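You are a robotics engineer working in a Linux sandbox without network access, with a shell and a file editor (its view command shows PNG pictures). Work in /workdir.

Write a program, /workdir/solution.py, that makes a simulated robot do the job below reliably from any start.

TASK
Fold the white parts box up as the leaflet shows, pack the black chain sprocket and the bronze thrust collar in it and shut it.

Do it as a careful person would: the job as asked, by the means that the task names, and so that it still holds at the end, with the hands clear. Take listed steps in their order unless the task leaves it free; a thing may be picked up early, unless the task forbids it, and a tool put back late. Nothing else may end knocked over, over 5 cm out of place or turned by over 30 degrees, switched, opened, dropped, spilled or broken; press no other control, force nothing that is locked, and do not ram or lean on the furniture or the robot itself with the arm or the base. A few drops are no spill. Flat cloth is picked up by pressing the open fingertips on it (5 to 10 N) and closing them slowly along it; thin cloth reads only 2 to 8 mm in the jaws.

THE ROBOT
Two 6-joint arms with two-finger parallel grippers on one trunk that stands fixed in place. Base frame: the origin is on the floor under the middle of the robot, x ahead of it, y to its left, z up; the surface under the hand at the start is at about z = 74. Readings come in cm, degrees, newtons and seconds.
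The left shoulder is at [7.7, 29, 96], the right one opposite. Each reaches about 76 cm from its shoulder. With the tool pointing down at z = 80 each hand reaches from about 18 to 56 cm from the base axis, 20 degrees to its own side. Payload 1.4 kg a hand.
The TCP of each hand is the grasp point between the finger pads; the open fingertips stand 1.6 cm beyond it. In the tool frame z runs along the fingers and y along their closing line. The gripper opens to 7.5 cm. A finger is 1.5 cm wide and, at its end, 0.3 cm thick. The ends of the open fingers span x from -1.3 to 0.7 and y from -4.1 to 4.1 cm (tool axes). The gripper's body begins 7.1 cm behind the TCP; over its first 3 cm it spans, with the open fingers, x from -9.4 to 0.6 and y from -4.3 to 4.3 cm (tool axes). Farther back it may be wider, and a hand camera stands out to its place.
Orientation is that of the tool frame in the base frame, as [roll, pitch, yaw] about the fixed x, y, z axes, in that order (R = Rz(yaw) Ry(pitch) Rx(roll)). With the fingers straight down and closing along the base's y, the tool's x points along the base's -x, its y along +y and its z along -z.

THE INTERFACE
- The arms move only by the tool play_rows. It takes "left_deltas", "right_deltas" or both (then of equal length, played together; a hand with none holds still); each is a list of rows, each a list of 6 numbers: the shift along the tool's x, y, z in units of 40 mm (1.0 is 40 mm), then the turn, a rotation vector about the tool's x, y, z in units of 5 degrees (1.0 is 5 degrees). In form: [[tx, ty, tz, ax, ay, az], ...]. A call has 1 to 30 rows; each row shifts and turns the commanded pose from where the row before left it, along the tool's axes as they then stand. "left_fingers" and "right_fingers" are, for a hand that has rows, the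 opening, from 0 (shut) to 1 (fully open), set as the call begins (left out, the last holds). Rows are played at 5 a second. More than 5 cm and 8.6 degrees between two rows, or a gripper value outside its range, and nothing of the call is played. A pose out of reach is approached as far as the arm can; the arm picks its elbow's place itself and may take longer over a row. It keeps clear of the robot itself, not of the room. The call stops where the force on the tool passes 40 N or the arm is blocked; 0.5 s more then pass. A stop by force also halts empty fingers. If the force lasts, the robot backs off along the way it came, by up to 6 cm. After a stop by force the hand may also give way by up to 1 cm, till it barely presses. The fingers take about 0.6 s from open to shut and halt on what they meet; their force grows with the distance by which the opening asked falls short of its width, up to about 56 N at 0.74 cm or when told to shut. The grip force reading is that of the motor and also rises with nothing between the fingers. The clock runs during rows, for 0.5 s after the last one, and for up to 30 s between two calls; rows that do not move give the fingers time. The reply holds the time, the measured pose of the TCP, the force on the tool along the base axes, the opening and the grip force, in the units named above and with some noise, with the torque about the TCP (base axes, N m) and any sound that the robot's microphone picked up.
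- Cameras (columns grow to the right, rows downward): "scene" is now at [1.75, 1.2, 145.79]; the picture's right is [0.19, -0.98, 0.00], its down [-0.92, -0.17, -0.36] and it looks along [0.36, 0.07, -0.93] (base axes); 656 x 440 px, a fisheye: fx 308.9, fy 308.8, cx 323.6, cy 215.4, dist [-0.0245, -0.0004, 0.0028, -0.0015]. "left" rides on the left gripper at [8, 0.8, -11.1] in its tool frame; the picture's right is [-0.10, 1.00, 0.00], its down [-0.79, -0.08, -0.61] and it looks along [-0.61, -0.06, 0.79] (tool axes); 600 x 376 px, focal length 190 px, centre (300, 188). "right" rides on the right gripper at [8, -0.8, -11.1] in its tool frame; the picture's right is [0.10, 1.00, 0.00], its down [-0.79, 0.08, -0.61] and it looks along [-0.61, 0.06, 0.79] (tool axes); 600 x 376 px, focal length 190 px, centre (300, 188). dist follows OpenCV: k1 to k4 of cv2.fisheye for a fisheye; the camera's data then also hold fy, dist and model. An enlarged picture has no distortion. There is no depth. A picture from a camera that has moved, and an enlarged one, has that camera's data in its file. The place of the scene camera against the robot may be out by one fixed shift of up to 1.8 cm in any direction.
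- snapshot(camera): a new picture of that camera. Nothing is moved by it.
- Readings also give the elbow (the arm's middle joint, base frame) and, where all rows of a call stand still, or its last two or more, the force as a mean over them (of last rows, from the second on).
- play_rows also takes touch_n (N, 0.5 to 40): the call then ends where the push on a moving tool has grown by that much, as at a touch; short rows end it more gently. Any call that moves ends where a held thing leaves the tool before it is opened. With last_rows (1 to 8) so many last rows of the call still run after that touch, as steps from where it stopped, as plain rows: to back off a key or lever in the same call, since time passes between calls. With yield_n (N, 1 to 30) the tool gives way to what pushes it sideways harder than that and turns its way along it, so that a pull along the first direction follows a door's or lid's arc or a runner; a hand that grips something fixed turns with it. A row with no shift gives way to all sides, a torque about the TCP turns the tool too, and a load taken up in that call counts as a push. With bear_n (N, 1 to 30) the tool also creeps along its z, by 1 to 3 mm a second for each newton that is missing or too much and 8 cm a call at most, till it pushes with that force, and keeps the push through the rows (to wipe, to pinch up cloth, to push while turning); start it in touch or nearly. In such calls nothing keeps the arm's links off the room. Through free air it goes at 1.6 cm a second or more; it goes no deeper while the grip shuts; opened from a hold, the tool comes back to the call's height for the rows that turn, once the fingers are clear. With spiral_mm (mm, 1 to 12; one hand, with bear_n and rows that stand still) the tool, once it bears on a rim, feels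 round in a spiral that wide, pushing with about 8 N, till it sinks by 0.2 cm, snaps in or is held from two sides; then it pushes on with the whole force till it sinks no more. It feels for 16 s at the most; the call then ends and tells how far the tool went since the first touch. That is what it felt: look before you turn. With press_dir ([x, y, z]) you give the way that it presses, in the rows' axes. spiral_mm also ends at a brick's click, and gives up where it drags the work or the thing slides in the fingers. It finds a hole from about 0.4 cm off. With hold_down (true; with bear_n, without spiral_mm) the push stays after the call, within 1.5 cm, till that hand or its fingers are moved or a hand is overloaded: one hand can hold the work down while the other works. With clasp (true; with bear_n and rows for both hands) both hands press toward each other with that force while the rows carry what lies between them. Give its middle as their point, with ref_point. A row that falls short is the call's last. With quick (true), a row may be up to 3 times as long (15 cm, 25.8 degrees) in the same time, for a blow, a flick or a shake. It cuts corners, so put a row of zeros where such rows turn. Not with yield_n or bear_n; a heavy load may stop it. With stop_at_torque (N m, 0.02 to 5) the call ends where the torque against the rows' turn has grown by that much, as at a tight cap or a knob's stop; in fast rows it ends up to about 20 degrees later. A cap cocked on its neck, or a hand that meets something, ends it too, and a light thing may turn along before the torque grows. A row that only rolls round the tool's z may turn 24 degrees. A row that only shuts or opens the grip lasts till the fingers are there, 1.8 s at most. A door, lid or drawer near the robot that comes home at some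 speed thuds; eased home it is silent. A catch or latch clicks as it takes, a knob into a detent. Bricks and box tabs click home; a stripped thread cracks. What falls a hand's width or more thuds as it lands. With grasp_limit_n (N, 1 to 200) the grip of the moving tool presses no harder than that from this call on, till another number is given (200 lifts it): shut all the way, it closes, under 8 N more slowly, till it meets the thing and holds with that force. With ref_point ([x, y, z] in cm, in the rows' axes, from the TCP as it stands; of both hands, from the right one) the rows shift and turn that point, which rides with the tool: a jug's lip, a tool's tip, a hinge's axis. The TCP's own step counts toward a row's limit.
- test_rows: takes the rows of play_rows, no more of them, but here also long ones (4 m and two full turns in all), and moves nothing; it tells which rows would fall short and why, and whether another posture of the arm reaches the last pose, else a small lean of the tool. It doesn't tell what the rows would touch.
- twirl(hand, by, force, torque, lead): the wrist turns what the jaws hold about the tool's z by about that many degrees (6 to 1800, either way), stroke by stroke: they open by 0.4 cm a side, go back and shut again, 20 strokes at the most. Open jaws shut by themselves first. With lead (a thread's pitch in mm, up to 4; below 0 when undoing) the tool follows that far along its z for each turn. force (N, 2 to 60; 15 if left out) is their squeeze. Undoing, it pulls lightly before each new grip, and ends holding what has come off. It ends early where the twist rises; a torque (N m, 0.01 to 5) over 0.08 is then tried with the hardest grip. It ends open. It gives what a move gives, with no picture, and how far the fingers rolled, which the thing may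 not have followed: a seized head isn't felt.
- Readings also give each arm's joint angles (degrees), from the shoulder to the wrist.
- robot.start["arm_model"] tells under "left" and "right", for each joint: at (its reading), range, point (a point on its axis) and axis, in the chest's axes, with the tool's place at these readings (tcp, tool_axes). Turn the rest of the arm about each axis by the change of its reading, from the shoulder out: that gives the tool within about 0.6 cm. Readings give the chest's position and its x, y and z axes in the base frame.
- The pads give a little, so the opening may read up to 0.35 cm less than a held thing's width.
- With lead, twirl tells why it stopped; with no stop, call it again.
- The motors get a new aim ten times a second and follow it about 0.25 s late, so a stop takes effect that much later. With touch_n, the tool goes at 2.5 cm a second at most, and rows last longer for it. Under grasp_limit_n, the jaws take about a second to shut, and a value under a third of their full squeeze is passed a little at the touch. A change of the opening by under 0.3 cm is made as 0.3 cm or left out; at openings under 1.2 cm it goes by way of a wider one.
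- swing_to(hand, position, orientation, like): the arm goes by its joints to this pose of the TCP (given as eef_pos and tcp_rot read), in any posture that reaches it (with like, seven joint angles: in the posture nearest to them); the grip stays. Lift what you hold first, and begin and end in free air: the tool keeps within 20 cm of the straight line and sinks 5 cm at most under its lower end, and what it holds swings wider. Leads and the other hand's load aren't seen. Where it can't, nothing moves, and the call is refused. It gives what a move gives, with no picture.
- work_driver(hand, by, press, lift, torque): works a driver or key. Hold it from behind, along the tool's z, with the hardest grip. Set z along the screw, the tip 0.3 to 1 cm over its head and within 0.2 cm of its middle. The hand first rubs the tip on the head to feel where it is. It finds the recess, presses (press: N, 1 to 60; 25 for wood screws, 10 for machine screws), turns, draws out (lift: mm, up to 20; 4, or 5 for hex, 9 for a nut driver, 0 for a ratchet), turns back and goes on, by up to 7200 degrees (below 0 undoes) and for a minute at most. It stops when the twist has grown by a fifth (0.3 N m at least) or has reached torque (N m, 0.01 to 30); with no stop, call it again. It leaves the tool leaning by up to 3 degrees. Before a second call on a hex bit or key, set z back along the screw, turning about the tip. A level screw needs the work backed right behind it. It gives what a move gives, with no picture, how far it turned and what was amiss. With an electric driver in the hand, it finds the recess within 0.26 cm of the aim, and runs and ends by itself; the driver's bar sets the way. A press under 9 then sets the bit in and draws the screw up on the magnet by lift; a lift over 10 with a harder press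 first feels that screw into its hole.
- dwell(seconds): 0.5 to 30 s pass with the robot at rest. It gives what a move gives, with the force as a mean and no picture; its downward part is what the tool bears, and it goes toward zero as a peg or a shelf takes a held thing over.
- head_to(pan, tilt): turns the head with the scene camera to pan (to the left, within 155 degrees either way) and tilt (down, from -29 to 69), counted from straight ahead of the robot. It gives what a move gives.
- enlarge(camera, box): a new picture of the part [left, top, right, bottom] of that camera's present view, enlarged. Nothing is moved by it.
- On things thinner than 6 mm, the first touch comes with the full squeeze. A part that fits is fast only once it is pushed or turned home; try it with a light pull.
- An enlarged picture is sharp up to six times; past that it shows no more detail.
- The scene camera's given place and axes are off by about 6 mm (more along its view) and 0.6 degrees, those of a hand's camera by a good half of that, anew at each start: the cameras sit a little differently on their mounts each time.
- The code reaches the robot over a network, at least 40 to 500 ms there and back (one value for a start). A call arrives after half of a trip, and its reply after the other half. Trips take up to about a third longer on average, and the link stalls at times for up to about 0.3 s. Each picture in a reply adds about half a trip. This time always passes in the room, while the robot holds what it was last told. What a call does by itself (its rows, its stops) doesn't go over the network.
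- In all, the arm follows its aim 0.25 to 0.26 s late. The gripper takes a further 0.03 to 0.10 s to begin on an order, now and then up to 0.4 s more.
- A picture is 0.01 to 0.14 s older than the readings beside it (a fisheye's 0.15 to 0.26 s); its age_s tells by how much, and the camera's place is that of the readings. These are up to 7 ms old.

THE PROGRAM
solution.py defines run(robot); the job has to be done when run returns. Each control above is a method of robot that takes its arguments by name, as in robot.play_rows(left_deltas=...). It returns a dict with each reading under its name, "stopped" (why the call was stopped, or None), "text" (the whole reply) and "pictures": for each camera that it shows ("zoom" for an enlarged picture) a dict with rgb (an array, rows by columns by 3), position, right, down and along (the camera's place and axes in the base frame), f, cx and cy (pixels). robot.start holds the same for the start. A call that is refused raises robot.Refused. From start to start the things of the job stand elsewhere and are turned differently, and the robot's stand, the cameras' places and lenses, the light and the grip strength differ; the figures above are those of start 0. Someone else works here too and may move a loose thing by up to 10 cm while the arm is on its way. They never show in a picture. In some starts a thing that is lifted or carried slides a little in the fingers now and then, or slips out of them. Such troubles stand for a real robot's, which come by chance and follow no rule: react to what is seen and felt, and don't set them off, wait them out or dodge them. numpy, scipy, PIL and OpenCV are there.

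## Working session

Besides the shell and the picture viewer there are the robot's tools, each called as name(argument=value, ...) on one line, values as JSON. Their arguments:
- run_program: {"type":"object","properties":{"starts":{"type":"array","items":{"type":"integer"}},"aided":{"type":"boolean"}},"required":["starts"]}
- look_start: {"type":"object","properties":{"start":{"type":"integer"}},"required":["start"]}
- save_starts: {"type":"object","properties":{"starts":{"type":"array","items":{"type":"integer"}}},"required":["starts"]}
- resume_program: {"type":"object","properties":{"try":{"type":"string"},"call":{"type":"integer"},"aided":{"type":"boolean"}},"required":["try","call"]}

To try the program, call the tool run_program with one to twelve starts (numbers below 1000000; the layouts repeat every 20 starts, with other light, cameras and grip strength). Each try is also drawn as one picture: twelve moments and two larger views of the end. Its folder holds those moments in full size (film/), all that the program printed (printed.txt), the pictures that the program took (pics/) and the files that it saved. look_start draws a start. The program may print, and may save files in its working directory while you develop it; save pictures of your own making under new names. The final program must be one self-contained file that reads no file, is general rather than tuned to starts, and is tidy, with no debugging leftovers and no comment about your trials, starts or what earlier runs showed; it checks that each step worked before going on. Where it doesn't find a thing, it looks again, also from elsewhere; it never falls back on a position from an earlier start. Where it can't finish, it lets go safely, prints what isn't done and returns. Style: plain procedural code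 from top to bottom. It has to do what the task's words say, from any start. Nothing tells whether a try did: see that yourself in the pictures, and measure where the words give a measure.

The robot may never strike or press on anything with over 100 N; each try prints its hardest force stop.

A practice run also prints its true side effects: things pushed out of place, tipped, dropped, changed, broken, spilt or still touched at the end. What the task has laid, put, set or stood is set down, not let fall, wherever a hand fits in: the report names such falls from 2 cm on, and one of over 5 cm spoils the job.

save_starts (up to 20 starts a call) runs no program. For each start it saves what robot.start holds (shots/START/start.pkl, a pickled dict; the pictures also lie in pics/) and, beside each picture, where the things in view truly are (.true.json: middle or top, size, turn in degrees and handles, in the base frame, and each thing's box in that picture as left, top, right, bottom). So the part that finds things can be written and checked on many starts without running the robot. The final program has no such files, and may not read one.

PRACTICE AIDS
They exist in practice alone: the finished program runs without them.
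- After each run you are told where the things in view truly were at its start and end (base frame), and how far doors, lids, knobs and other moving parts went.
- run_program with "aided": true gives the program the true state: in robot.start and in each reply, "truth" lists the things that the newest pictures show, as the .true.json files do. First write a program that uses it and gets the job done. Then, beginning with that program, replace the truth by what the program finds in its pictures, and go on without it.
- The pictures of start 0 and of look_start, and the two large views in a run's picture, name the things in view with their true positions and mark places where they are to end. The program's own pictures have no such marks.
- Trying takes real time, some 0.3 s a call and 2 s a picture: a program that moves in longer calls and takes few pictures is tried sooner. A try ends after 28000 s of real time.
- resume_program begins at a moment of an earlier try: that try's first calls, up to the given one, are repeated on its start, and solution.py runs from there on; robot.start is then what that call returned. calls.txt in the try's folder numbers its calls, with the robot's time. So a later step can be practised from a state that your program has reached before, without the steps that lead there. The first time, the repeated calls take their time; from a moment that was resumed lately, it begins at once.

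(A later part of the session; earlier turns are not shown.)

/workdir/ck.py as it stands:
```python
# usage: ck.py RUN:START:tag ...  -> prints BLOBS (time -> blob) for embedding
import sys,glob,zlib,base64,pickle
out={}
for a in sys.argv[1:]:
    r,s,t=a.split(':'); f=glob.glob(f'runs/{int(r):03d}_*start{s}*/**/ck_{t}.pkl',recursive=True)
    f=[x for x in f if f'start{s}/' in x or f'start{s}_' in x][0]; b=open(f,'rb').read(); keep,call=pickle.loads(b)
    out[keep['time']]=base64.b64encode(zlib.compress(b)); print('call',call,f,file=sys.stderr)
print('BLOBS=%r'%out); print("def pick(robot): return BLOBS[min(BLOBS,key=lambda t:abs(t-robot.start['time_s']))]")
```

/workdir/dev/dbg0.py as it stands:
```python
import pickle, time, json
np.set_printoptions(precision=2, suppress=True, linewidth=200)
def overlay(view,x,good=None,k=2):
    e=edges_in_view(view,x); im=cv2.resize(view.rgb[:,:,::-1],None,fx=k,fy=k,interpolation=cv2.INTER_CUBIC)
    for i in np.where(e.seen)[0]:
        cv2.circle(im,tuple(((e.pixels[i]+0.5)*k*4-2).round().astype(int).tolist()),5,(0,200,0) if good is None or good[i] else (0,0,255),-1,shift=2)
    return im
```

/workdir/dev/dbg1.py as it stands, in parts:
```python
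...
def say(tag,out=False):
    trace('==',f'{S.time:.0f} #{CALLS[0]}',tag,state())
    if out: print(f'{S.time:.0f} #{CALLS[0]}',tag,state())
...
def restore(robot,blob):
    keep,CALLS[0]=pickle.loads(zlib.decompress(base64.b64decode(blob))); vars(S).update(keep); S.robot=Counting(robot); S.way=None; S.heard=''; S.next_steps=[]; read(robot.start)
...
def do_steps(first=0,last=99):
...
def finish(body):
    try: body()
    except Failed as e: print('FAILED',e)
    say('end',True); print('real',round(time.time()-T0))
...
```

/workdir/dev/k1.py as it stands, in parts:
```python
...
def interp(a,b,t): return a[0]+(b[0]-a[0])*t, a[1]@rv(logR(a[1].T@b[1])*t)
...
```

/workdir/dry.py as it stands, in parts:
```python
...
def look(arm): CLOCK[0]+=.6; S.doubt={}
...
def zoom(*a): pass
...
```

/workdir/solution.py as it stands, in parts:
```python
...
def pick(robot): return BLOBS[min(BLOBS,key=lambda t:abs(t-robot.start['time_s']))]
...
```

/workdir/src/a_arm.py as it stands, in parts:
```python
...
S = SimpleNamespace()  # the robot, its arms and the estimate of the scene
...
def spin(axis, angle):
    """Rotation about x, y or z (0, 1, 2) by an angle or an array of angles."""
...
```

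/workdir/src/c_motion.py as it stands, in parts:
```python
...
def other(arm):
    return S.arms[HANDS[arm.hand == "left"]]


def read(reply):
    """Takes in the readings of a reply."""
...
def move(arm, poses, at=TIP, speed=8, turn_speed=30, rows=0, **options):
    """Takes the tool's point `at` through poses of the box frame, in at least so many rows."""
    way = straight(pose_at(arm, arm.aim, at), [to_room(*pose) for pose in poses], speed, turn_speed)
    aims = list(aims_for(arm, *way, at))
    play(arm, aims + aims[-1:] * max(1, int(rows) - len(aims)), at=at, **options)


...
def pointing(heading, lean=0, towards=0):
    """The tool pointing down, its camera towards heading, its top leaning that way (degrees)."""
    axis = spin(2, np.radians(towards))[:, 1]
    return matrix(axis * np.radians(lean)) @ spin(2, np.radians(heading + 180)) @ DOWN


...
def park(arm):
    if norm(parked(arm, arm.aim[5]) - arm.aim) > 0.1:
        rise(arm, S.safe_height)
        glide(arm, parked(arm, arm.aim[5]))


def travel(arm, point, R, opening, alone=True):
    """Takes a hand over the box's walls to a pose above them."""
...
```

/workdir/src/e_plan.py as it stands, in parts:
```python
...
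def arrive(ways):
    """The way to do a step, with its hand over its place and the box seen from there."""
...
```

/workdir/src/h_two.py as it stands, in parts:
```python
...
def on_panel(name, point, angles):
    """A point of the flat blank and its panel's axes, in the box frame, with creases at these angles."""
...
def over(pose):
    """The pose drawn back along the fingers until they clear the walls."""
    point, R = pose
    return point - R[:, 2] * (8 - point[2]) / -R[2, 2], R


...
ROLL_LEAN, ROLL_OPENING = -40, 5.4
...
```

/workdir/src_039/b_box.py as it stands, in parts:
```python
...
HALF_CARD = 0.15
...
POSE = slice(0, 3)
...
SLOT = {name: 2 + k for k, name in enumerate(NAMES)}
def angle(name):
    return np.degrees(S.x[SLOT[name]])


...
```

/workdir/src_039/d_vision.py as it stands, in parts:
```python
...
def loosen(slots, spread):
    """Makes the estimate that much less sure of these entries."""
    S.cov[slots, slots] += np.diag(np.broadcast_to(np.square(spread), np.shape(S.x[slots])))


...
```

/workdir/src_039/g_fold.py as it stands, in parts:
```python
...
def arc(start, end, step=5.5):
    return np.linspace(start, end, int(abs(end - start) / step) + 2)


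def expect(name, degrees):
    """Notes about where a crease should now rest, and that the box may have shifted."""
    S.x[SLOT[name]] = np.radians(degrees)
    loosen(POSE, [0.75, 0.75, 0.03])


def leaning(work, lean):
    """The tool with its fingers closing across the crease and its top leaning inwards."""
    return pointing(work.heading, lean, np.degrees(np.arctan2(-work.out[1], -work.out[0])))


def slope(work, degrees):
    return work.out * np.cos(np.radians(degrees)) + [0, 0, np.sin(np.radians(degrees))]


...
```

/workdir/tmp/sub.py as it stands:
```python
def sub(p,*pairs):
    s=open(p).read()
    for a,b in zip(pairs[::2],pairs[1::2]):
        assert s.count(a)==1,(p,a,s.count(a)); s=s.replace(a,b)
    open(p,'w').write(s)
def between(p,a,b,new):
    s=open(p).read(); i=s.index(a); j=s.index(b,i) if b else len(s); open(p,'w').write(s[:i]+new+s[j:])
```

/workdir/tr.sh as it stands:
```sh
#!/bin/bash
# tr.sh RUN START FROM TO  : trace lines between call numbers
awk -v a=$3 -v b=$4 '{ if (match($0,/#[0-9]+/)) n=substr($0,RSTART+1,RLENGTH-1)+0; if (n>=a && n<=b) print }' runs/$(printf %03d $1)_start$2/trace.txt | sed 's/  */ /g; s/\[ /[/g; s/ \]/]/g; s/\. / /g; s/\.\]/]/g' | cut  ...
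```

```bash
cd /workdir && python3 - <<'E'
exec(open('tmp/sub.py').read())
between('src/h_two.py','ROLL_LEAN, ROLL_OPENING',None,'''# The roll (the sum of the angles of the wall top's two creases), how far down the inner wall the
# fingertip is, the tool's lean and its opening. Sliding towards the wall's end draws the top over.
ROLL_PATH = ((45, 2.0, -40, 4.4), (70, 2.2, -35, 4.4), (95, 2.5, -28, 4.4), (120, 3.0, -15, 4.4), (135, 3.3, -5, 4.4),
             (138, 3.4, 0, 3.3), (152, 3.7, 0, 2.7), (165, 4.0, 0, 2.0), (175, 4.2, 0, 1.3))


def behind(way, front, roll, radius=2.0, lean=-40, opening=0):
    """The pose with the inner fingertip behind the inner wall, or under its end while that is low."""
    lead = np.interp(roll, [0, 18, 45, 100], [0, 9, 9, 0])
    edge = on_panel("inner", [-1.2 * way.side, -19.2, -HALF_CARD],
                    {"front": front, "top": roll / 2 - lead, "inner": roll / 2 + lead})[0]
    downward = -slope(way, max(front + roll, 103 + lean))
    depth = min(np.interp(front + roll, [60, 110], [2, 5.36 - radius]), (edge[2] - 0.4) / max(-downward[2], 0.01))
    return edge + depth * downward + slope(way, lean) * (opening / 2 + 0.25 * (front + roll < 140)), leaning(way, lean)


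def astride(way, height):
    """The pose with the fingers astride the rolled wall."""
    return np.array([-1.2 * way.side, -7.33, height]), leaning(way, 0)


def on_side(way, degrees, up=0):
    """The pose with the other hand's fingers astride a side wall, leaning towards the lid."""
    R = spin(1, way.side * np.radians(90 - degrees)) @ pointing(90, 38, 90)
    return on_panel(("side", way.side), [way.side * 10.7, 3.1, 0], {("side", way.side): degrees})[0] - up * R[:, 2], R


def ways_to_roll():
    ways = []
    for arm, side in product(S.arms.values(), (-1, 1)):
        way = SimpleNamespace(arm=arm, name="inner", heading=90 - 90 * side, out=np.array([0, -1.0, 0]), side=side)
        way.ready = np.array([0, -15, 10]), leaning(way, -15)
        poses = [way.ready, behind(way, 0, 18), behind(way, 45, 30)] + [behind(way, 90, *ROLL_PATH[k]) for k in (0, 4)]
        holder = [on_side(way, 77, 5)] + [on_side(way, 77)] * 2 + [on_side(way, 91)] * 3 + [on_side(way, 91, 5)]
        way.poses = [(arm, poses + [astride(way, 1.5), astride(way, 8.5)], 3.5), (other(arm), holder, 3)]
        ways.append(way)
    return ways


def roll_front(ways):
    """Raises the front wall and rolls the inner wall down over the ears until its tabs click.

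    The other hand holds a side wall upright, as a stop for the front wall.
    """
    way = arrive(ways)
    arm, holder, side = way.arm, other(way.arm), angle(("side", way.side))
    front, roll = angle("front"), angle("top") + angle("inner")
    travel(holder, *on_side(way, side, 5), 4.5, alone=False)
    move(holder, [on_side(way, side)])
    move(holder, [on_side(way, side)], opening=0, rows=4, force=[0, 0, -6])
    loosen(POSE, [0.5, 0.5, 0.02])
    look(arm)
    point, R = behind(way, front, roll)
    move(arm, [(point + [0, -4, 5], R)], opening=0, rows=6)
    move(arm, [(point + [0, -2.5, 0.3], R), (point, R)], speed=6)
    states = [(x, roll + (x - front) / 5) for x in arc(front, 70, 12)]
    move(arm, [behind(way, *state) for state in states], speed=5)
    for opening in (2.2, 4.4):
        move(arm, [behind(way, *states[-1], opening=opening)], opening=opening)
    move(holder, [on_side(way, 91)], speed=2, rows=5)
    S.heard = ""
    for state in ROLL_PATH:
        if state[0] > roll:
            press = np.interp(state[0], [45, 95, 135, 165], [0, 3, 4, 8])
            move(arm, [behind(way, 90, *state)], opening=state[3], speed=3, force=[0, 0, -press], grasp_limit_n=30)
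    for _ in range(3):
        move(arm, [astride(way, 1.4)], opening=0, rows=6, force=[0, 4, -10])
        if "click" in S.heard:
            break
        move(arm, [astride(way, 2)], opening=1.5, rows=3, force=[0, 3, 0])
        move(arm, [astride(way, 4)])
        move(arm, [astride(way, 4)], opening=0, rows=4, grasp_limit_n=10)
        move(arm, [astride(way, 3.5)], speed=1, force=[0, 3, -18], rows=4)
        move(arm, [astride(way, 1.8)], speed=1.5, force=[0, 3, -20], rows=4)
    zoom()
    move(arm, [astride(way, 1.5)], force=[0, 0, 0], rows=2)
    move(arm, [astride(way, 1.5)], opening=3, rows=3)
    move(arm, [astride(way, 8.5)])
    move(holder, [on_side(way, 90)], opening=3.5, force=[0, 0, 0], rows=3)
    move(holder, [on_side(way, 90, 5)])
    park(holder)
    zoom()
    for name in ("front", "top", "inner", ("side", -1), ("side", 1), ("ear", -1, -1), ("ear", 1, -1)):
        S.x[SLOT[name]] = np.pi / 2
    expect("front", 90)
''')
E
python3 dry.py 18 | grep -A12 "ear', -1, 1" | cut -c1-130
cat > tmp/run_roll.py <<'E'
def rolled_ok(): return min(S.truth.get('white parts box '+n,{'now':90})['now'] for n in ('front wall','wall top','inner wall'))>80
def run(robot):
    def body():
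        restore(robot,pick(robot)); do_steps(7,8); read(S.robot.dwell(seconds=2)); say('rolled',True)
        if rolled_ok(): do_steps(8,99)
    finish(body)
E
(python3 ck.py 39:18:7 39:4:7; cat tmp/run_roll.py) | ./b.sh; python3 -c "import solution"
```

```text
388s 150 fold_ear ('ear', -1, 1) r cpu 0.1
  TIGHT roll_front 10 r arms/room/joint/table [14.4  1.6 40.8  4.4] {('side', 1): -0.4}
  TIGHT roll_front 20 r arms/room/joint/table [12.9  2.7 43.9  4.5] {('side', 1): -0.7}
  TIGHT roll_front 25 l arms/room/joint/table [ 4.8  8.  49.4  5.5] {('ear', -1, -1): -0.2}
  TIGHT roll_front 25 l arms/room/joint/table [ 4.8  7.6 50.3  4.7] {('ear', -1, -1): -0.5}
  TIGHT roll_front 25 l arms/room/joint/table [ 5.   7.3 51.9  4. ] {('ear', -1, -1): -0.6}
  TIGHT roll_front 25 l arms/room/joint/table [ 5.1  6.8 53.9  1.6] {('ear', -1, -1): -0.7}
  TIGHT roll_front 27 l arms/room/joint/table [ 5.5  6.9 54.1  2.5] {('ear', -1, -1): -1.0}
  TIGHT roll_front 30 l arms/room/joint/table [ 5.6  7.3 52.9  4. ] {('ear', -1, -1): -0.2}
  TIGHT roll_front 31 l arms/room/joint/table [ 5.7  7.7 49.   5. ] {('ear', -1, -1): -0.2}
  TIGHT roll_front 33 l arms/room/joint/table [ 5.8  7.9 49.3  5.5] {('ear', -1, -1): -0.4}
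  TIGHT roll_front 34 l arms/room/joint/table [ 5.6  7.2 50.5  3.8] {('ear', -1, -1): -0.7}
  TIGHT roll_front 27 l arms/room/joint/table [ 5.6  7.1 54.1  3.4] {('ear', -1, -1): -0.7}call 247 runs/039_start18/ck_7.pkl
call 268 runs/039_start4/ck_7.pkl
```

resume_program(try="039_start18", call=247, aided=true)

```text
start 18: the program ran to its end; ended at 1363 s after 410 calls; force stops 0; side effects: order box lid is still touched; order collar was dropped, not set down; bronze thrust collar was let fall 6 cm into its place; picture: runs/041_start18/film.png
truly, at the start (base frame, cm): white parts box middle [28.8, 29.9, 74.1], turned -160.0 degrees; black chain sprocket middle [38.2, -8.7, 74.8], turned 78.0 degrees; white parts box inside top [28.9, 29.7, 74.3], turned -160.0 degrees; bronze thrust collar middle [50.9, -7.2, 74.8], turned -3.0 degrees; white parts box back wall middle [32.3, 20.1, 74.1], turned to -0.0 degrees (shut 90.0, open 0.0); white parts box right side middle [19.0, 26.4, 74.1], turned to -0.0 degrees (shut 90.0, open 0.0); white parts box left side middle [38.7, 33.4, 74.1], turned to -0.0 degrees (shut 90.0, open 0.0); white parts box right back ear middle [22.5, 16.7, 74.1], turned to 0.0 degrees (shut 90.0, open 0.0); white parts box left back ear middle [42.1, 23.7, 74.1], turned to 0.0 degrees (shut 90.0, open 0.0); white parts box front wall middle [25.3, 39.7, 74.1], turned to -0.0 degrees (shut 90.0, open 0.0); white parts box wall top middle [24.3, 42.6, 74.1], turned to -0.0 degrees (shut 90.0, open 0.0); white parts box left front ear middle [35.2, 43.0, 74.1], turned to -0.0 degrees (shut 90.0, open 0.0); white parts box lid middle [35.7, 10.7, 74.1], turned to 0.0 degrees (shut 90.0, open 0.0); white parts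 box inner wall middle [23.3, 45.5, 74.1], turned to -0.0 degrees (shut 90.0, open 0.0); white parts box right lid wing middle [27.0, 7.3, 74.1], turned to 0.0 degrees (shut 90.0, open 0.0); white parts box left lid wing middle [44.5, 13.6, 74.1], turned to 0.0 degrees (shut 90.0, open 0.0)
truly, at the end (base frame, cm): white parts box middle [31.6, 35.1, 74.1], turned 180.0 degrees; black chain sprocket middle [34.8, 33.3, 75.1], turned 132.0 degrees; white parts box inside top [31.6, 34.9, 74.3], turned 180.0 degrees; bronze thrust collar middle [27.2, 33.2, 75.1], turned 54.0 degrees; white parts box lid middle [31.6, 21.6, 81.8], turned to 81.5 degrees (shut 90.0, open 0.0); white parts box lid flap middle [31.6, 23.5, 88.9], turned to 94.7 degrees (shut 90.0, open 0.0); white parts box wall top middle [31.6, 42.4, 79.7], turned to 80.1 degrees (shut 90.0, open 0.0); white parts box inner wall middle [31.6, 42.1, 77.0], turned to 99.1 degrees (shut 90.0, open 0.0); white parts box right lid wing middle [24.5, 23.7, 82.3], turned to 92.4 degrees (shut 90.0, open 0.0); white parts box right front ear middle [26.9, 42.4, 77.0], turned to 89.6 degrees (shut 90.0, open 0.0); white parts box left lid wing middle [38.8, 23.6, 82.3], turned to 90.3 degrees (shut 90.0, open 0.0); white parts box right side middle [23.9, 35.1, 76.9], turned to 88.7 degrees (shut 90.0, open 0.0); white parts box left side middle [39.2, 35.1, 76.9], turned to 90.9 degrees (shut 90.0, open 0.0); white parts box back wall middle [31.6, 24.7, 74.4], turned to 5.5 degrees (shut 90.0, open 0.0); white parts box right back ear middle [26.8, 27.4, 77.0], turned to 83.5 degrees (shut 90.0, open 0.0); white parts box left back ear middle [36.3, 27.4, 76.9], turned to 83.8 degrees (shut 90.0, open 0.0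)
truly, parts that move: white parts box back wall turns from 90 (shut) to 0 (open) degrees: -0 at the start, -0.9 to 15.1 on the way, 5.5 at the end; white parts box right side turns from 90 (shut) to 0 (open) degrees: -0 at the start, -0 to 91.5 on the way, 88.7 at the end; white parts box left side turns from 90 (shut) to 0 (open) degrees: -0 at the start, -0 to 91 on the way, 90.9 at the end; white parts box right back ear turns from 90 (shut) to 0 (open) degrees: 0 at the start, 0 to 128.3 on the way, 83.5 at the end; white parts box left back ear turns from 90 (shut) to 0 (open) degrees: 0 at the start, 0 to 125.6 on the way, 83.8 at the end; white parts box front wall turns from 90 (shut) to 0 (open) degrees: -0 at the start, -0 to 91.4 on the way, 89.6 at the end; white parts box wall top turns from 90 (shut) to 0 (open) degrees: -0 at the start, -0 to 89.5 on the way, 80.1 at the end; white parts box left front ear turns from 90 (shut) to 0 (open) degrees: -0 at the start, -0 to 96.6 on the way, 89.6 at the end
628 #293 rolled front=90 top=80 inner=99 s-=89 e--=90 e-+=84 s+=91 e+-=90 e++=70 B[35.9, 8.3, 74.2],175,0
the right hand stopped short: stopped in row 3 (right hand): the held thing left the tool; the commanded pose is now the measured one; trying again
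the right hand stopped short: stopped in row 1 (right hand): the held thing left the tool; the commanded pose is now the measured one; trying again
STEP FAILED 11 a part isn't where it was
the lid won't stay up; trying again
the lid won't stay up; trying again
STEP FAILED 12 the lid won't stay up
1362 #657 end front=90 top=80 inner=99 back=6 lid=82 flap=95 s-=91 w-=90 s+=89 w+=92 e+-=90 e++=84 B[31.6, 35.1, 74.1],180,0
real 3226
```

```bash
cd /workdir; ./tr.sh 41 18 255 300 230 | sed 's/ e[-+]+=[0-9]*//g; s/ B\[.*//' | cut -c1-150
```

```text
#255 roll_front:14 l [-1.2 -22.3 5.2] d [-0.1 0.2 -0.1] F [6 3 1] op 0.00 g 40 inner=18 s-=79 e--=85 s+=76 e+-=84
#256 roll_front:15 l [-1.2 -18.3 0.2] d [-0.4 -0.4 -0] F [-3 -6 1] op 0.00 g 40 inner=18 s-=79 e--=85 s+=76 e+-=84
#257 roll_front:17 l [-1.2 -9.5 7.9] d [-0.2 -0.2 -0.8] F [-4 -3 -1] op 0.00 g 40 front=71 top=6 inner=25 s-=79 e--=85 s+=76 e+-=84
#258 roll_front:19 l [-1.2 -10.3 7.2] d [-0.5 -0.1 -0.5] F [4 1 1] op 2.19 g 0 front=72 top=5 inner=24 s-=78 e--=86 s+=76 e+-=84
#259 roll_front:19 l [-1.2 -11.1 6.5] d [-0.5 -0.2 -0.4] F [5 -0 1] op 4.39 g 0 front=72 top=5 inner=24 s-=78 e--=86 s+=76 e+-=84
#260 roll_front:20 r [7.6 3.1 3.2] d [0.1 0.3 -0.1] F [4 2 6] op 0.21 g 55 front=71 top=5 inner=24 s-=78 e--=86 s+=90 e+-=89
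#261 roll_front:25 l [-1.2 -8.1 6.3] d [-0.3 -0.8 -0.5] F [-5 -6 -1] op 4.36 g 0 front=90 top=9 inner=25 s-=78 e--=91 s+=91 e+-=90
#262 roll_front:25 l [-1.2 -7.1 5.9] d [-0.4 -1.6 -0.1] F [-3 -9 5] op 4.37 g 0 front=91 top=16 inner=33 s-=78 e--=93 s+=91 e+-=104
#263 roll_front:25 l [-1.2 -6.6 5] d [-0.4 -1.8 0.8] F [1 -10 10] op 4.37 g 0 front=91 top=31 inner=37 s-=78 e--=96 s+=91 e+-=112
#264 roll_front:25 l [-1.2 -6.5 4.1] d [-0.4 -1.9 2] F [2 -9 20] op 4.36 g 0 front=91 top=34 inner=45 s-=79 e--=96 s+=91 e+-=115
#265 roll_front:25 l [-1.2 -6.8 3.5] d [-0.4 -1.6 2.8] F [3 -8 22] op 4.35 g 0 front=91 top=36 inner=54 s-=80 e--=96 s+=91 e+-=115
#266 roll_front:25 l [-1.2 -6.3 3.5] d [-0.4 -1.4 2.9] F [3 -7 21] op 3.26 g 0 front=91 top=38 inner=54 s-=81 e--=96 s+=91 e+-=109
#267 roll_front:25 l [-1.2 -6.5 2.6] d [-0.2 -0.7 3.4] F [-1 -2 30] op 2.62 g 0 front=91 top=42 inner=54 s-=82 e--=97 s+=91 e+-=106
#268 roll_front:25 l [-1.2 -6.8 1.9] d [-0 -0.2 3.6] F [-1 -1 33] op 2.10 g 0 front=91 top=43 inner=62 s-=83 e--=96 s+=91 e+-=104
#269 roll_front:25 l [-1.2 -7 -0.4] d [-0.3 0.5 3.2] F [1 -2 30] op 1.76 g 27 front=90 top=90 inner=73 s-=89 e--=90 s+=91 e+-=90
#270 roll_front:27 l [-1.2 -7.3 1.4] d [-0.5 0.7 1.6] F [-0 -4 14] op 1.21 g 47 front=90 top=71 inner=102 s-=89 e--=90 s+=91 e+-=90
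#271 roll_front:30 l [-1.2 -7.3 2] d [-0.8 0.8 0.6] F [-0 -1 -1] op 1.52 g 2 front=90 top=74 inner=96 s-=88 e--=90 s+=91 e+-=90
#272 roll_front:31 l [-1.2 -7.3 4] d [-0.6 0.7 -1] F [-1 -0 -6] op 1.53 g 3 front=89 top=74 inner=95 s-=88 e--=90 s+=91 e+-=90
#273 roll_front:32 l [-1.2 -7.3 4] d [-0.6 0.7 -0.9] F [-1 -2 -7] op 1.27 g 12 front=90 top=72 inner=100 s-=88 e--=90 s+=91 e+-=90
#274 roll_front:33 l [-1.2 -7.3 3.5] d [-0.8 0.8 -0.7] F [0 0 18] op 1.30 g 13 front=90 top=72 inner=101 s-=88 e--=90 s+=91 e+-=90
#275 roll_front:34 l [-1.2 -7.3 1.8] d [-0.8 0.6 -1.4] F [-0 -2 17] op 1.14 g 6 front=90 top=70 inner=108 s-=88 e--=90 s+=92 e+-=90
#276 roll_front:27 l [-1.2 -7.3 1.4] d [-0.8 0.5 -0.9] F [1 -2 12] op 0.84 g 55 front=90 top=71 inner=109 s-=88 e--=90 s+=91 e+-=90
#277 roll_front:30 l [-1.2 -7.3 2] d [-0.6 0.6 -0.5] F [1 -1 -2] op 1.54 g 0 front=90 top=72 inner=107 s-=88 e--=90 s+=91 e+-=90
#278 roll_front:31 l [-1.2 -7.3 4] d [-0.7 0.6 -0.3] F [0 -1 -2] op 1.54 g 0 front=90 top=72 inner=107 s-=88 e--=90 s+=91 e+-=90
#279 roll_front:32 l [-1.2 -7.3 4] d [-0.6 0.4 -0.3] F [-0 -2 -0] op 0.91 g 12 front=90 top=72 inner=108 s-=88 e--=90 s+=91 e+-=90
 >> heard: click, click
#280 roll_front:33 l [-1.2 -7.3 3.5] d [-0.8 0.4 -1.2] F [-0 -1 16] op 0.96 g 13 front=90 top=80 inner=100 s-=89 e--=90 s+=91 e+-=90
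#281 roll_front:34 l [-1.2 -7.3 1.8] d [-0.9 0.4 -1.4] F [-0 -2 18] op 0.92 g 12 front=90 top=80 inner=100 s-=89 e--=90 s+=91 e+-=90
#282 roll_front:27 l [-1.2 -7.3 1.4] d [-0.9 0.4 -0.9] F [-0 -2 12] op 0.84 g 55 front=90 top=80 inner=100 s-=89 e--=90 s+=91 e+-=90
#285 roll_front:36 l [-1.2 -7.3 1.5] d [-0.7 0.3 -1] F [-3 2 -2] op 0.84 g 55 front=90 top=80 inner=100 s-=89 e--=90 s+=91 e+-=90
#286 roll_front:37 l [-1.2 -7.3 1.5] d [0.1 -0.1 -0.9] F [-3 1 -2] op 3.04 g 0 front=90 top=80 inner=99 s-=89 e--=90 s+=91 e+-=90
#287 roll_front:38 l [-1.2 -7.3 8.5] d [-0.1 -0.1 -0.4] F [-1 1 -2] op 3.04 g 0 front=90 top=80 inner=99 s-=89 e--=90 s+=91 e+-=90
#288 roll_front:39 r [7.6 3.1 3.2] d [-0.2 0.6 -0.3] F [-3 -3 -1] op 3.51 g 0 front=90 top=80 inner=99 s-=89 e--=90 s+=91 e+-=90
#289 roll_front:40 r [7.6 6.2 7.1] d [-0.3 0 0.1] F [-1 -4 -2] op 3.51 g 0 front=90 top=80 inner=99 s-=89 e--=90 s+=91 e+-=90
#290 rise:5 r [7.6 6.2 8] d [-0.2 0.1 0] F [2 -0 -3] op 3.51 g 0 front=90 top=80 inner=99 s-=89 e--=90 s+=91 e+-=90
#291 park:3 r [4.7 48.7 23.6] d [0.2 0.3 0.1] F [-1 -1 -2] op 3.51 g 0 front=90 top=80 inner=99 s-=89 e--=90 s+=91 e+-=90
== 625 #292 roll_front front=90 top=80 inner=99 s-=89 e--=90 s+=91 e+-=90
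== 625 #292 CHECKPOINT 8 front=90 top=80 inner=99 s-=89 e--=90 s+=91 e+-=90
== 628 #293 rolled front=90 top=80 inner=99 s-=89 e--=90 s+=91 e+-=90
#294 park:3 l [10.2 -26.4 23.5] d [0.2 0.3 -0.1] F [-4 -1 2] op 3.04 g 0 front=90 top=80 inner=99 s-=89 e--=90 s+=91 e+-=90
#295 travel:9 r [-9 22 10.1] d [0.2 -0.2 -0.1] F [5 3 -1] op 7.50 g 0 top=80 s-=89 e--=90 s+=91 e+-=90
 look 2 #296 r ok=True 114/0.98 dpose [0.1 0.3] -0.7 {'top': 9.7, 'e++': 14.0} 0.2s top=80 s-=89 e--=90 s+=91 e+-=90
VISION RESET
#297 pin:2 r [-8.7 22 1] d [-0.2 0.1 0.2] F [-2 -1 2] op 7.50 g 0 top=80 s-=89 e--=90 s+=91 e+-=90
#298 pin:3 r [-8.7 22 -0] d [-0 0.1 0.1] F [3 -1 26] op 7.45 g 0 top=80 s-=89 e--=90 s+=91 e+-=90
#299 prise:6 r [-8.4 22 -0] d [-0.8 0 0.1] F [-3 -1 21] op 5.66 g 6 top=80 s-=89 e--=90 s+=91 e+-=90
#300 prise:9 r [-9 22 0.5] d [-0 0.3 -0.1] F [-5 -1 20] op 5.57 g 10 top=80 s-=89 w-=8 e--=90 s+=91 e+-=90
```

```bash
cd /workdir; grep -n "CHECKPOINT" runs/041_start18/trace.txt | cut -c1-40; A=$(grep "CHECKPOINT 11" runs/041_start18/trace.txt | sed 's/.*#\([0-9]*\).*/\1/'); B=$(grep "CHECKPOINT 12" runs/041_start18/trace.txt | sed 's/.*#\([0-9]*\).*/\1/'); ./tr.sh 41 18 $A $B 260 | sed 's/ front=.* B/ B/; s/ top=.* B/ B/; s/ inner=.* B/ B/; s/ flap=.* B/ B/' | grep -v "park\|rise" | cut -c1-140
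```

```text
46:== 625 #292 CHECKPOINT 8 front=90 top
97:== 722 #337 CHECKPOINT 9 front=90 top
154:== 823 #385 CHECKPOINT 10 front=90 t
200:== 906 #423 CHECKPOINT 11 front=90 t
275:== 1038 #501 CHECKPOINT 12 front=90 
409:== 1312 #631 CHECKPOINT 13 front=90 
432:== 1358 #654 CHECKPOINT pressed fron
436:== 1362 #657 CHECKPOINT 14 front=90 
 look 20 #423 r ok=True 173/0.78 dpose [0.2 0.2] 0.4 {'flap': -13.9} 0.6s B[42.4, 9.2, 74.2],165,0
VISION RESET
== 906 #423 CHECKPOINT 11 B[42.4, 9.2, 74.2],165,0
#425 travel:9 l [-8 -0 9] d [-0.3 0.7 -0.1] F [8 -1 -1] op 7.50 g 0 B[42.4, 9.2, 74.2],165,0
 look 21 #426 l ok=False 0/0.00 dpose [0.3 0.3] 0.5 {} 0.2s B[42.4, 9.2, 74.2],165,0
 look 22 #426 l ok=False 0/0.00 dpose [0.3 0.3] 0.5 {} 0.2s B[42.4, 9.2, 74.2],165,0
VISION RESET
#427 carry:2 l [-8 -0 3.2] d [-0.4 0.6 -0.1] F [-0 -1 2] op 5.00 g 0 B[42.4, 9.2, 74.2],165,0
#428 carry:3 l [-8 -0 3.2] d [-0.3 0.6 -0.4] F [4 -1 2] op 0.21 g 55 B[43.0, 9.1, 74.1],165,0
#429 carry:7 l [-8 -0 3.2] d [-0.6 0.4 -0.2] F [-6 -0 -0] op 0.21 g 55 B[34.3, 5.6, 74.2],166,0
#430 carry:8 l [-8 -0 3.2] d [-0.2 0.5 -0.4] F [-5 0 -1] op 4.01 g 0 B[34.3, 5.6, 74.2],166,0
== 924 #430 carry [33.5 6 -3.4] B[34.3, 5.6, 74.2],166,0
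#431 station:23 l [-8 -0 9] d [0 0.4 -0.6] F [2 -1 -3] op 4.01 g 0 B[34.3, 5.6, 74.2],166,0
 look 23 #432 l ok=False 0/0.00 dpose [-0.8 0.4] -0.5 {'s-': -2.2} 0.2s B[34.3, 5.6, 74.2],166,0
 look 24 #432 l ok=False 0/0.00 dpose [-0.8 0.4] -0.5 {'s-': -2.2} 0.2s B[34.3, 5.6, 74.2],166,0
VISION RESET
#434 travel:9 r [-0 -0 10] d [0.3 -0.4 0.1] F [3 8 -1] op 7.50 g 0 B[34.3, 5.6, 74.2],166,0
 look 25 #435 r ok=True 77/0.83 dpose [-0 0.3] -0.3 {} 0.2s B[34.3, 5.6, 74.2],166,0
#436 travel:9 r [-23.8 29.9 9] d [0 0.3 -0.4] F [-8 -2 0] op 7.50 g 0 B[34.3, 5.6, 74.2],166,0
#438 take:10 r [-23.3 30.6 6] d [0.1 -0.8 1.5] F [-6 -6 5] op 7.46 g 0 B[34.3, 5.6, 74.2],166,0
#440 take:10 r [-23.3 30.4 0.5] d [0.1 -0.9 0.3] F [-1 0 1] op 7.50 g 0 B[34.3, 5.6, 74.2],166,0
#441 take:12 r [-23.4 31.3 0.2] d [-0.2 -0.3 0.3] F [-1 -1 5] op 2.71 g 35 B[34.3, 5.6, 74.2],166,0
#442 take:13 r [-23.3 30.4 2] d [0.7 -0.2 -1.1] F [1 1 -4] op 2.70 g 44 B[34.3, 5.6, 74.2],166,0
#444 pack:8 r [-3.2 1 7.5] d [0.9 -0.6 -0.1] F [4 10 -1] op 2.70 g 44 B[34.3, 5.6, 74.2],166,0
#445 touch_down:2 r [-3.2 1 1.8] d [1 -0.6 -0.1] F [-0 -0 1] op 2.70 g 44 B[34.3, 5.6, 74.2],166,0
#446 touch_down:3 r [-3.2 1 0.8] d [1 -0.7 0.3] F [2 4 7] op 2.70 g 44 B[34.3, 5.6, 74.1],166,0
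#447 set_down:4 r [-3.2 1 0.8] d [1 -0.6 0.3] F [0 1 5] op 4.09 g 0 B[34.4, 5.6, 74.1],166,0
#448 set_down:5 r [-3.2 1 9.3] d [1 -0.4 -0.9] F [-0 0 -3] op 4.10 g 0 B[34.4, 5.6, 74.1],166,0
#449 travel:9 r [-0 -0 10] d [1 -0.2 -0.7] F [-4 -9 1] op 7.50 g 0 B[34.4, 5.6, 74.1],166,0
 look 26 #450 r ok=True 81/0.84 dpose [-0.1 0.3] -0.3 {} 0.1s B[34.4, 5.6, 74.1],166,0
#451 travel:9 r [-14.1 32.4 9] d [0.1 -0.1 -0.3] F [-6 -1 -1] op 7.50 g 0 B[34.4, 5.6, 74.1],166,0
#453 take:10 r [-14 32 6] d [0 -0.4 -0] F [-1 0 2] op 7.50 g 0 B[34.4, 5.6, 74.1],166,0
#455 take:10 r [-14 32 0.5] d [0.1 -0.5 0] F [-1 0 2] op 7.50 g 0 B[34.4, 5.6, 74.1],166,0
#456 take:12 r [-14.1 32.5 0.5] d [-0.1 -0.3 0] F [-2 -2 7] op 4.07 g 43 B[34.4, 5.6, 74.1],166,0
 >> stopped in row 3 (right hand): the held thing left the tool; the commanded pose is now the measured one
#457 take:13 r [-13.8 31.5 1.5] d [0 0 0] F [-0 0 -1] op 3.07 g 43 STOP B[34.4, 5.6, 74.1],166,0
#459 let_go:6 r [-13.8 31.5 1.5] d [0.1 0 0.1] F [1 2 -2] op 7.07 g 0 B[34.4, 5.6, 74.1],166,0
#460 let_go:7 r [-13.8 31.6 5.5] d [0.1 -0 -0.2] F [-0 -1 -2] op 7.07 g 0 B[34.4, 5.6, 74.1],166,0
== 977 #462 let_go B[34.4, 5.6, 74.1],166,0
 look 27 #464 s ok=True 67/0.72 dpose [-0.1 -0.2] -0.1 {} 0.3s B[34.4, 5.6, 74.1],166,0
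#467 travel:9 r [-0 -0 10] d [0.5 -0.2 0.2] F [2 6 -0] op 7.47 g 0 B[34.4, 5.6, 74.1],166,0
 look 28 #468 r ok=True 78/0.79 dpose [-0 0.1] -0.3 {'e++': 2.1} 0.2s B[34.4, 5.6, 74.1],166,0
#469 travel:9 r [-12.3 31 9] d [-0 0.3 -0.1] F [-5 -2 -1] op 7.47 g 0 B[34.4, 5.6, 74.1],166,0
#471 take:10 r [-13.5 31.6 6] d [-0 0 0.1] F [5 0 0] op 7.47 g 0 B[34.4, 5.6, 74.1],166,0
#473 take:10 r [-13.5 31.8 0.5] d [0.1 -0.1 0.1] F [0 -1 2] op 7.47 g 0 B[34.4, 5.6, 74.1],166,0
#474 take:12 r [-13.5 31.8 0.5] d [0.1 0 -0.2] F [-2 -1 3] op 5.02 g 43 B[34.4, 5.6, 74.1],166,0
#475 take:13 r [-13.5 31.8 2] d [0.3 0.1 -0.4] F [0 -0 -4] op 5.02 g 43 B[34.4, 5.6, 74.1],166,0
#477 pack:8 r [3.2 1 7.5] d [0.7 -0.3 -0.2] F [3 8 -2] op 5.02 g 43 B[34.4, 5.6, 74.1],166,0
 >> stopped in row 1 (right hand): the held thing left the tool; the commanded pose is now the measured one
#478 touch_down:2 r [4 0.7 7.4] d [0 0 0] F [-0 1 1] op 1.04 g 0 STOP B[34.2, 5.6, 74.1],166,0
#480 let_go:6 r [4 0.7 7.4] d [-0.1 -0 0.1] F [-0 -1 2] op 4.00 g 0 B[34.2, 5.6, 74.1],166,0
#481 let_go:7 r [4 0.7 8] d [0 0.2 -0.4] F [-0 -1 -2] op 4.00 g 0 B[34.2, 5.6, 74.1],166,0
== 1009 #483 let_go B[34.2, 5.6, 74.1],166,0
 look 29 #485 s ok=True 65/0.71 dpose [-0.1 -0] 0.2 {'e++': 2.1} 0.2s B[34.2, 5.6, 74.1],166,0
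#488 travel:9 r [8 -0 9] d [0.4 -0.2 0.3] F [1 8 -0] op 7.50 g 0 B[34.2, 5.6, 74.1],166,0
 look 30 #489 r ok=False 0/0.00 dpose [-0.1 -0] 0.2 {'e++': 2.1} 0.1s B[34.2, 5.6, 74.1],166,0
 look 31 #489 r ok=False 0/0.00 dpose [-0.1 -0] 0.2 {'e++': 2.1} 0.2s B[34.2, 5.6, 74.1],166,0
VISION RESET
#490 carry:2 r [8 -0 3.2] d [0.3 -0.2 0.3] F [-0 -0 2] op 5.00 g 0 B[34.2, 5.6, 74.1],166,0
#491 carry:3 r [8 -0 3.2] d [0.4 -0.2 0.2] F [-0 3 4] op 0.21 g 54 B[33.6, 5.8, 74.1],166,0
#492 carry:7 r [8 -0 3.2] d [0.1 -0.5 -0.1] F [-1 -4 -1] op 0.21 g 55 B[37.6, -8.7, 74.1],174,0
#493 carry:8 r [8 -0 3.2] d [-0.1 -0.3 -0.1] F [-2 -4 -0] op 4.01 g 0 B[37.6, -8.7, 74.1],174,0
== 1028 #493 carry [38 -9 -3.2] B[37.6, -8.7, 74.1],174,0
#494 station:23 r [8 -0 9] d [-0 0.1 -0.1] F [-1 -1 -3] op 4.01 g 0 B[37.6, -8.7, 74.1],174,0
 look 32 #495 r ok=False 0/0.00 dpose [0.4 -0.3] 0.2 {} 0.2s B[37.6, -8.7, 74.1],174,0
 look 33 #495 r ok=False 0/0.00 dpose [0.4 -0.3] 0.2 {} 0.3s B[37.6, -8.7, 74.1],174,0
VISION RESET
#496 travel:9 r [-0 0 10] d [-0.2 0.1 0.1] F [5 4 -0] op 7.50 g 0 B[37.6, -8.7, 74.1],174,0
 look 34 #497 r ok=True 75/0.80 dpose [0 0.2] 0.3 {} 0.1s B[37.6, -8.7, 74.1],174,0
#498 travel:9 r [15.5 8.5 9] d [0 0 0.1] F [-3 -3 -2] op 7.50 g 0 B[37.6, -8.7, 74.1],174,0
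== 1038 #501 let_go B[37.6, -8.7, 74.1],174,0
== 1038 #501 CHECKPOINT 12 B[37.6, -8.7, 74.1],174,0
```

```bash
cd /workdir; ls; wc -l src/*; cat b.sh
```

```text
b.sh
ck.py
dev
dry.py
mont.py
pics
runs
shots
solution.py
src
src_038
src_039
start0
tmp
tr.sh
trace.txt
  132 src/a_arm.py
   99 src/b_box.py
  163 src/c_motion.py
  271 src/d_vision.py
  135 src/e_plan.py
  140 src/f_look.py
  143 src/g_fold.py
  172 src/h_two.py
   93 src/k_pack.py
   93 src/l_lid.py
   12 src/m_steps.py
   28 src/n_main.py
 1481 total
#!/bin/bash
# dev build: all parts + debugging aids + stdin
cd /workdir; cat src/[a-y]_*.py dev/dbg0.py dev/dbg1.py - > solution.py
```

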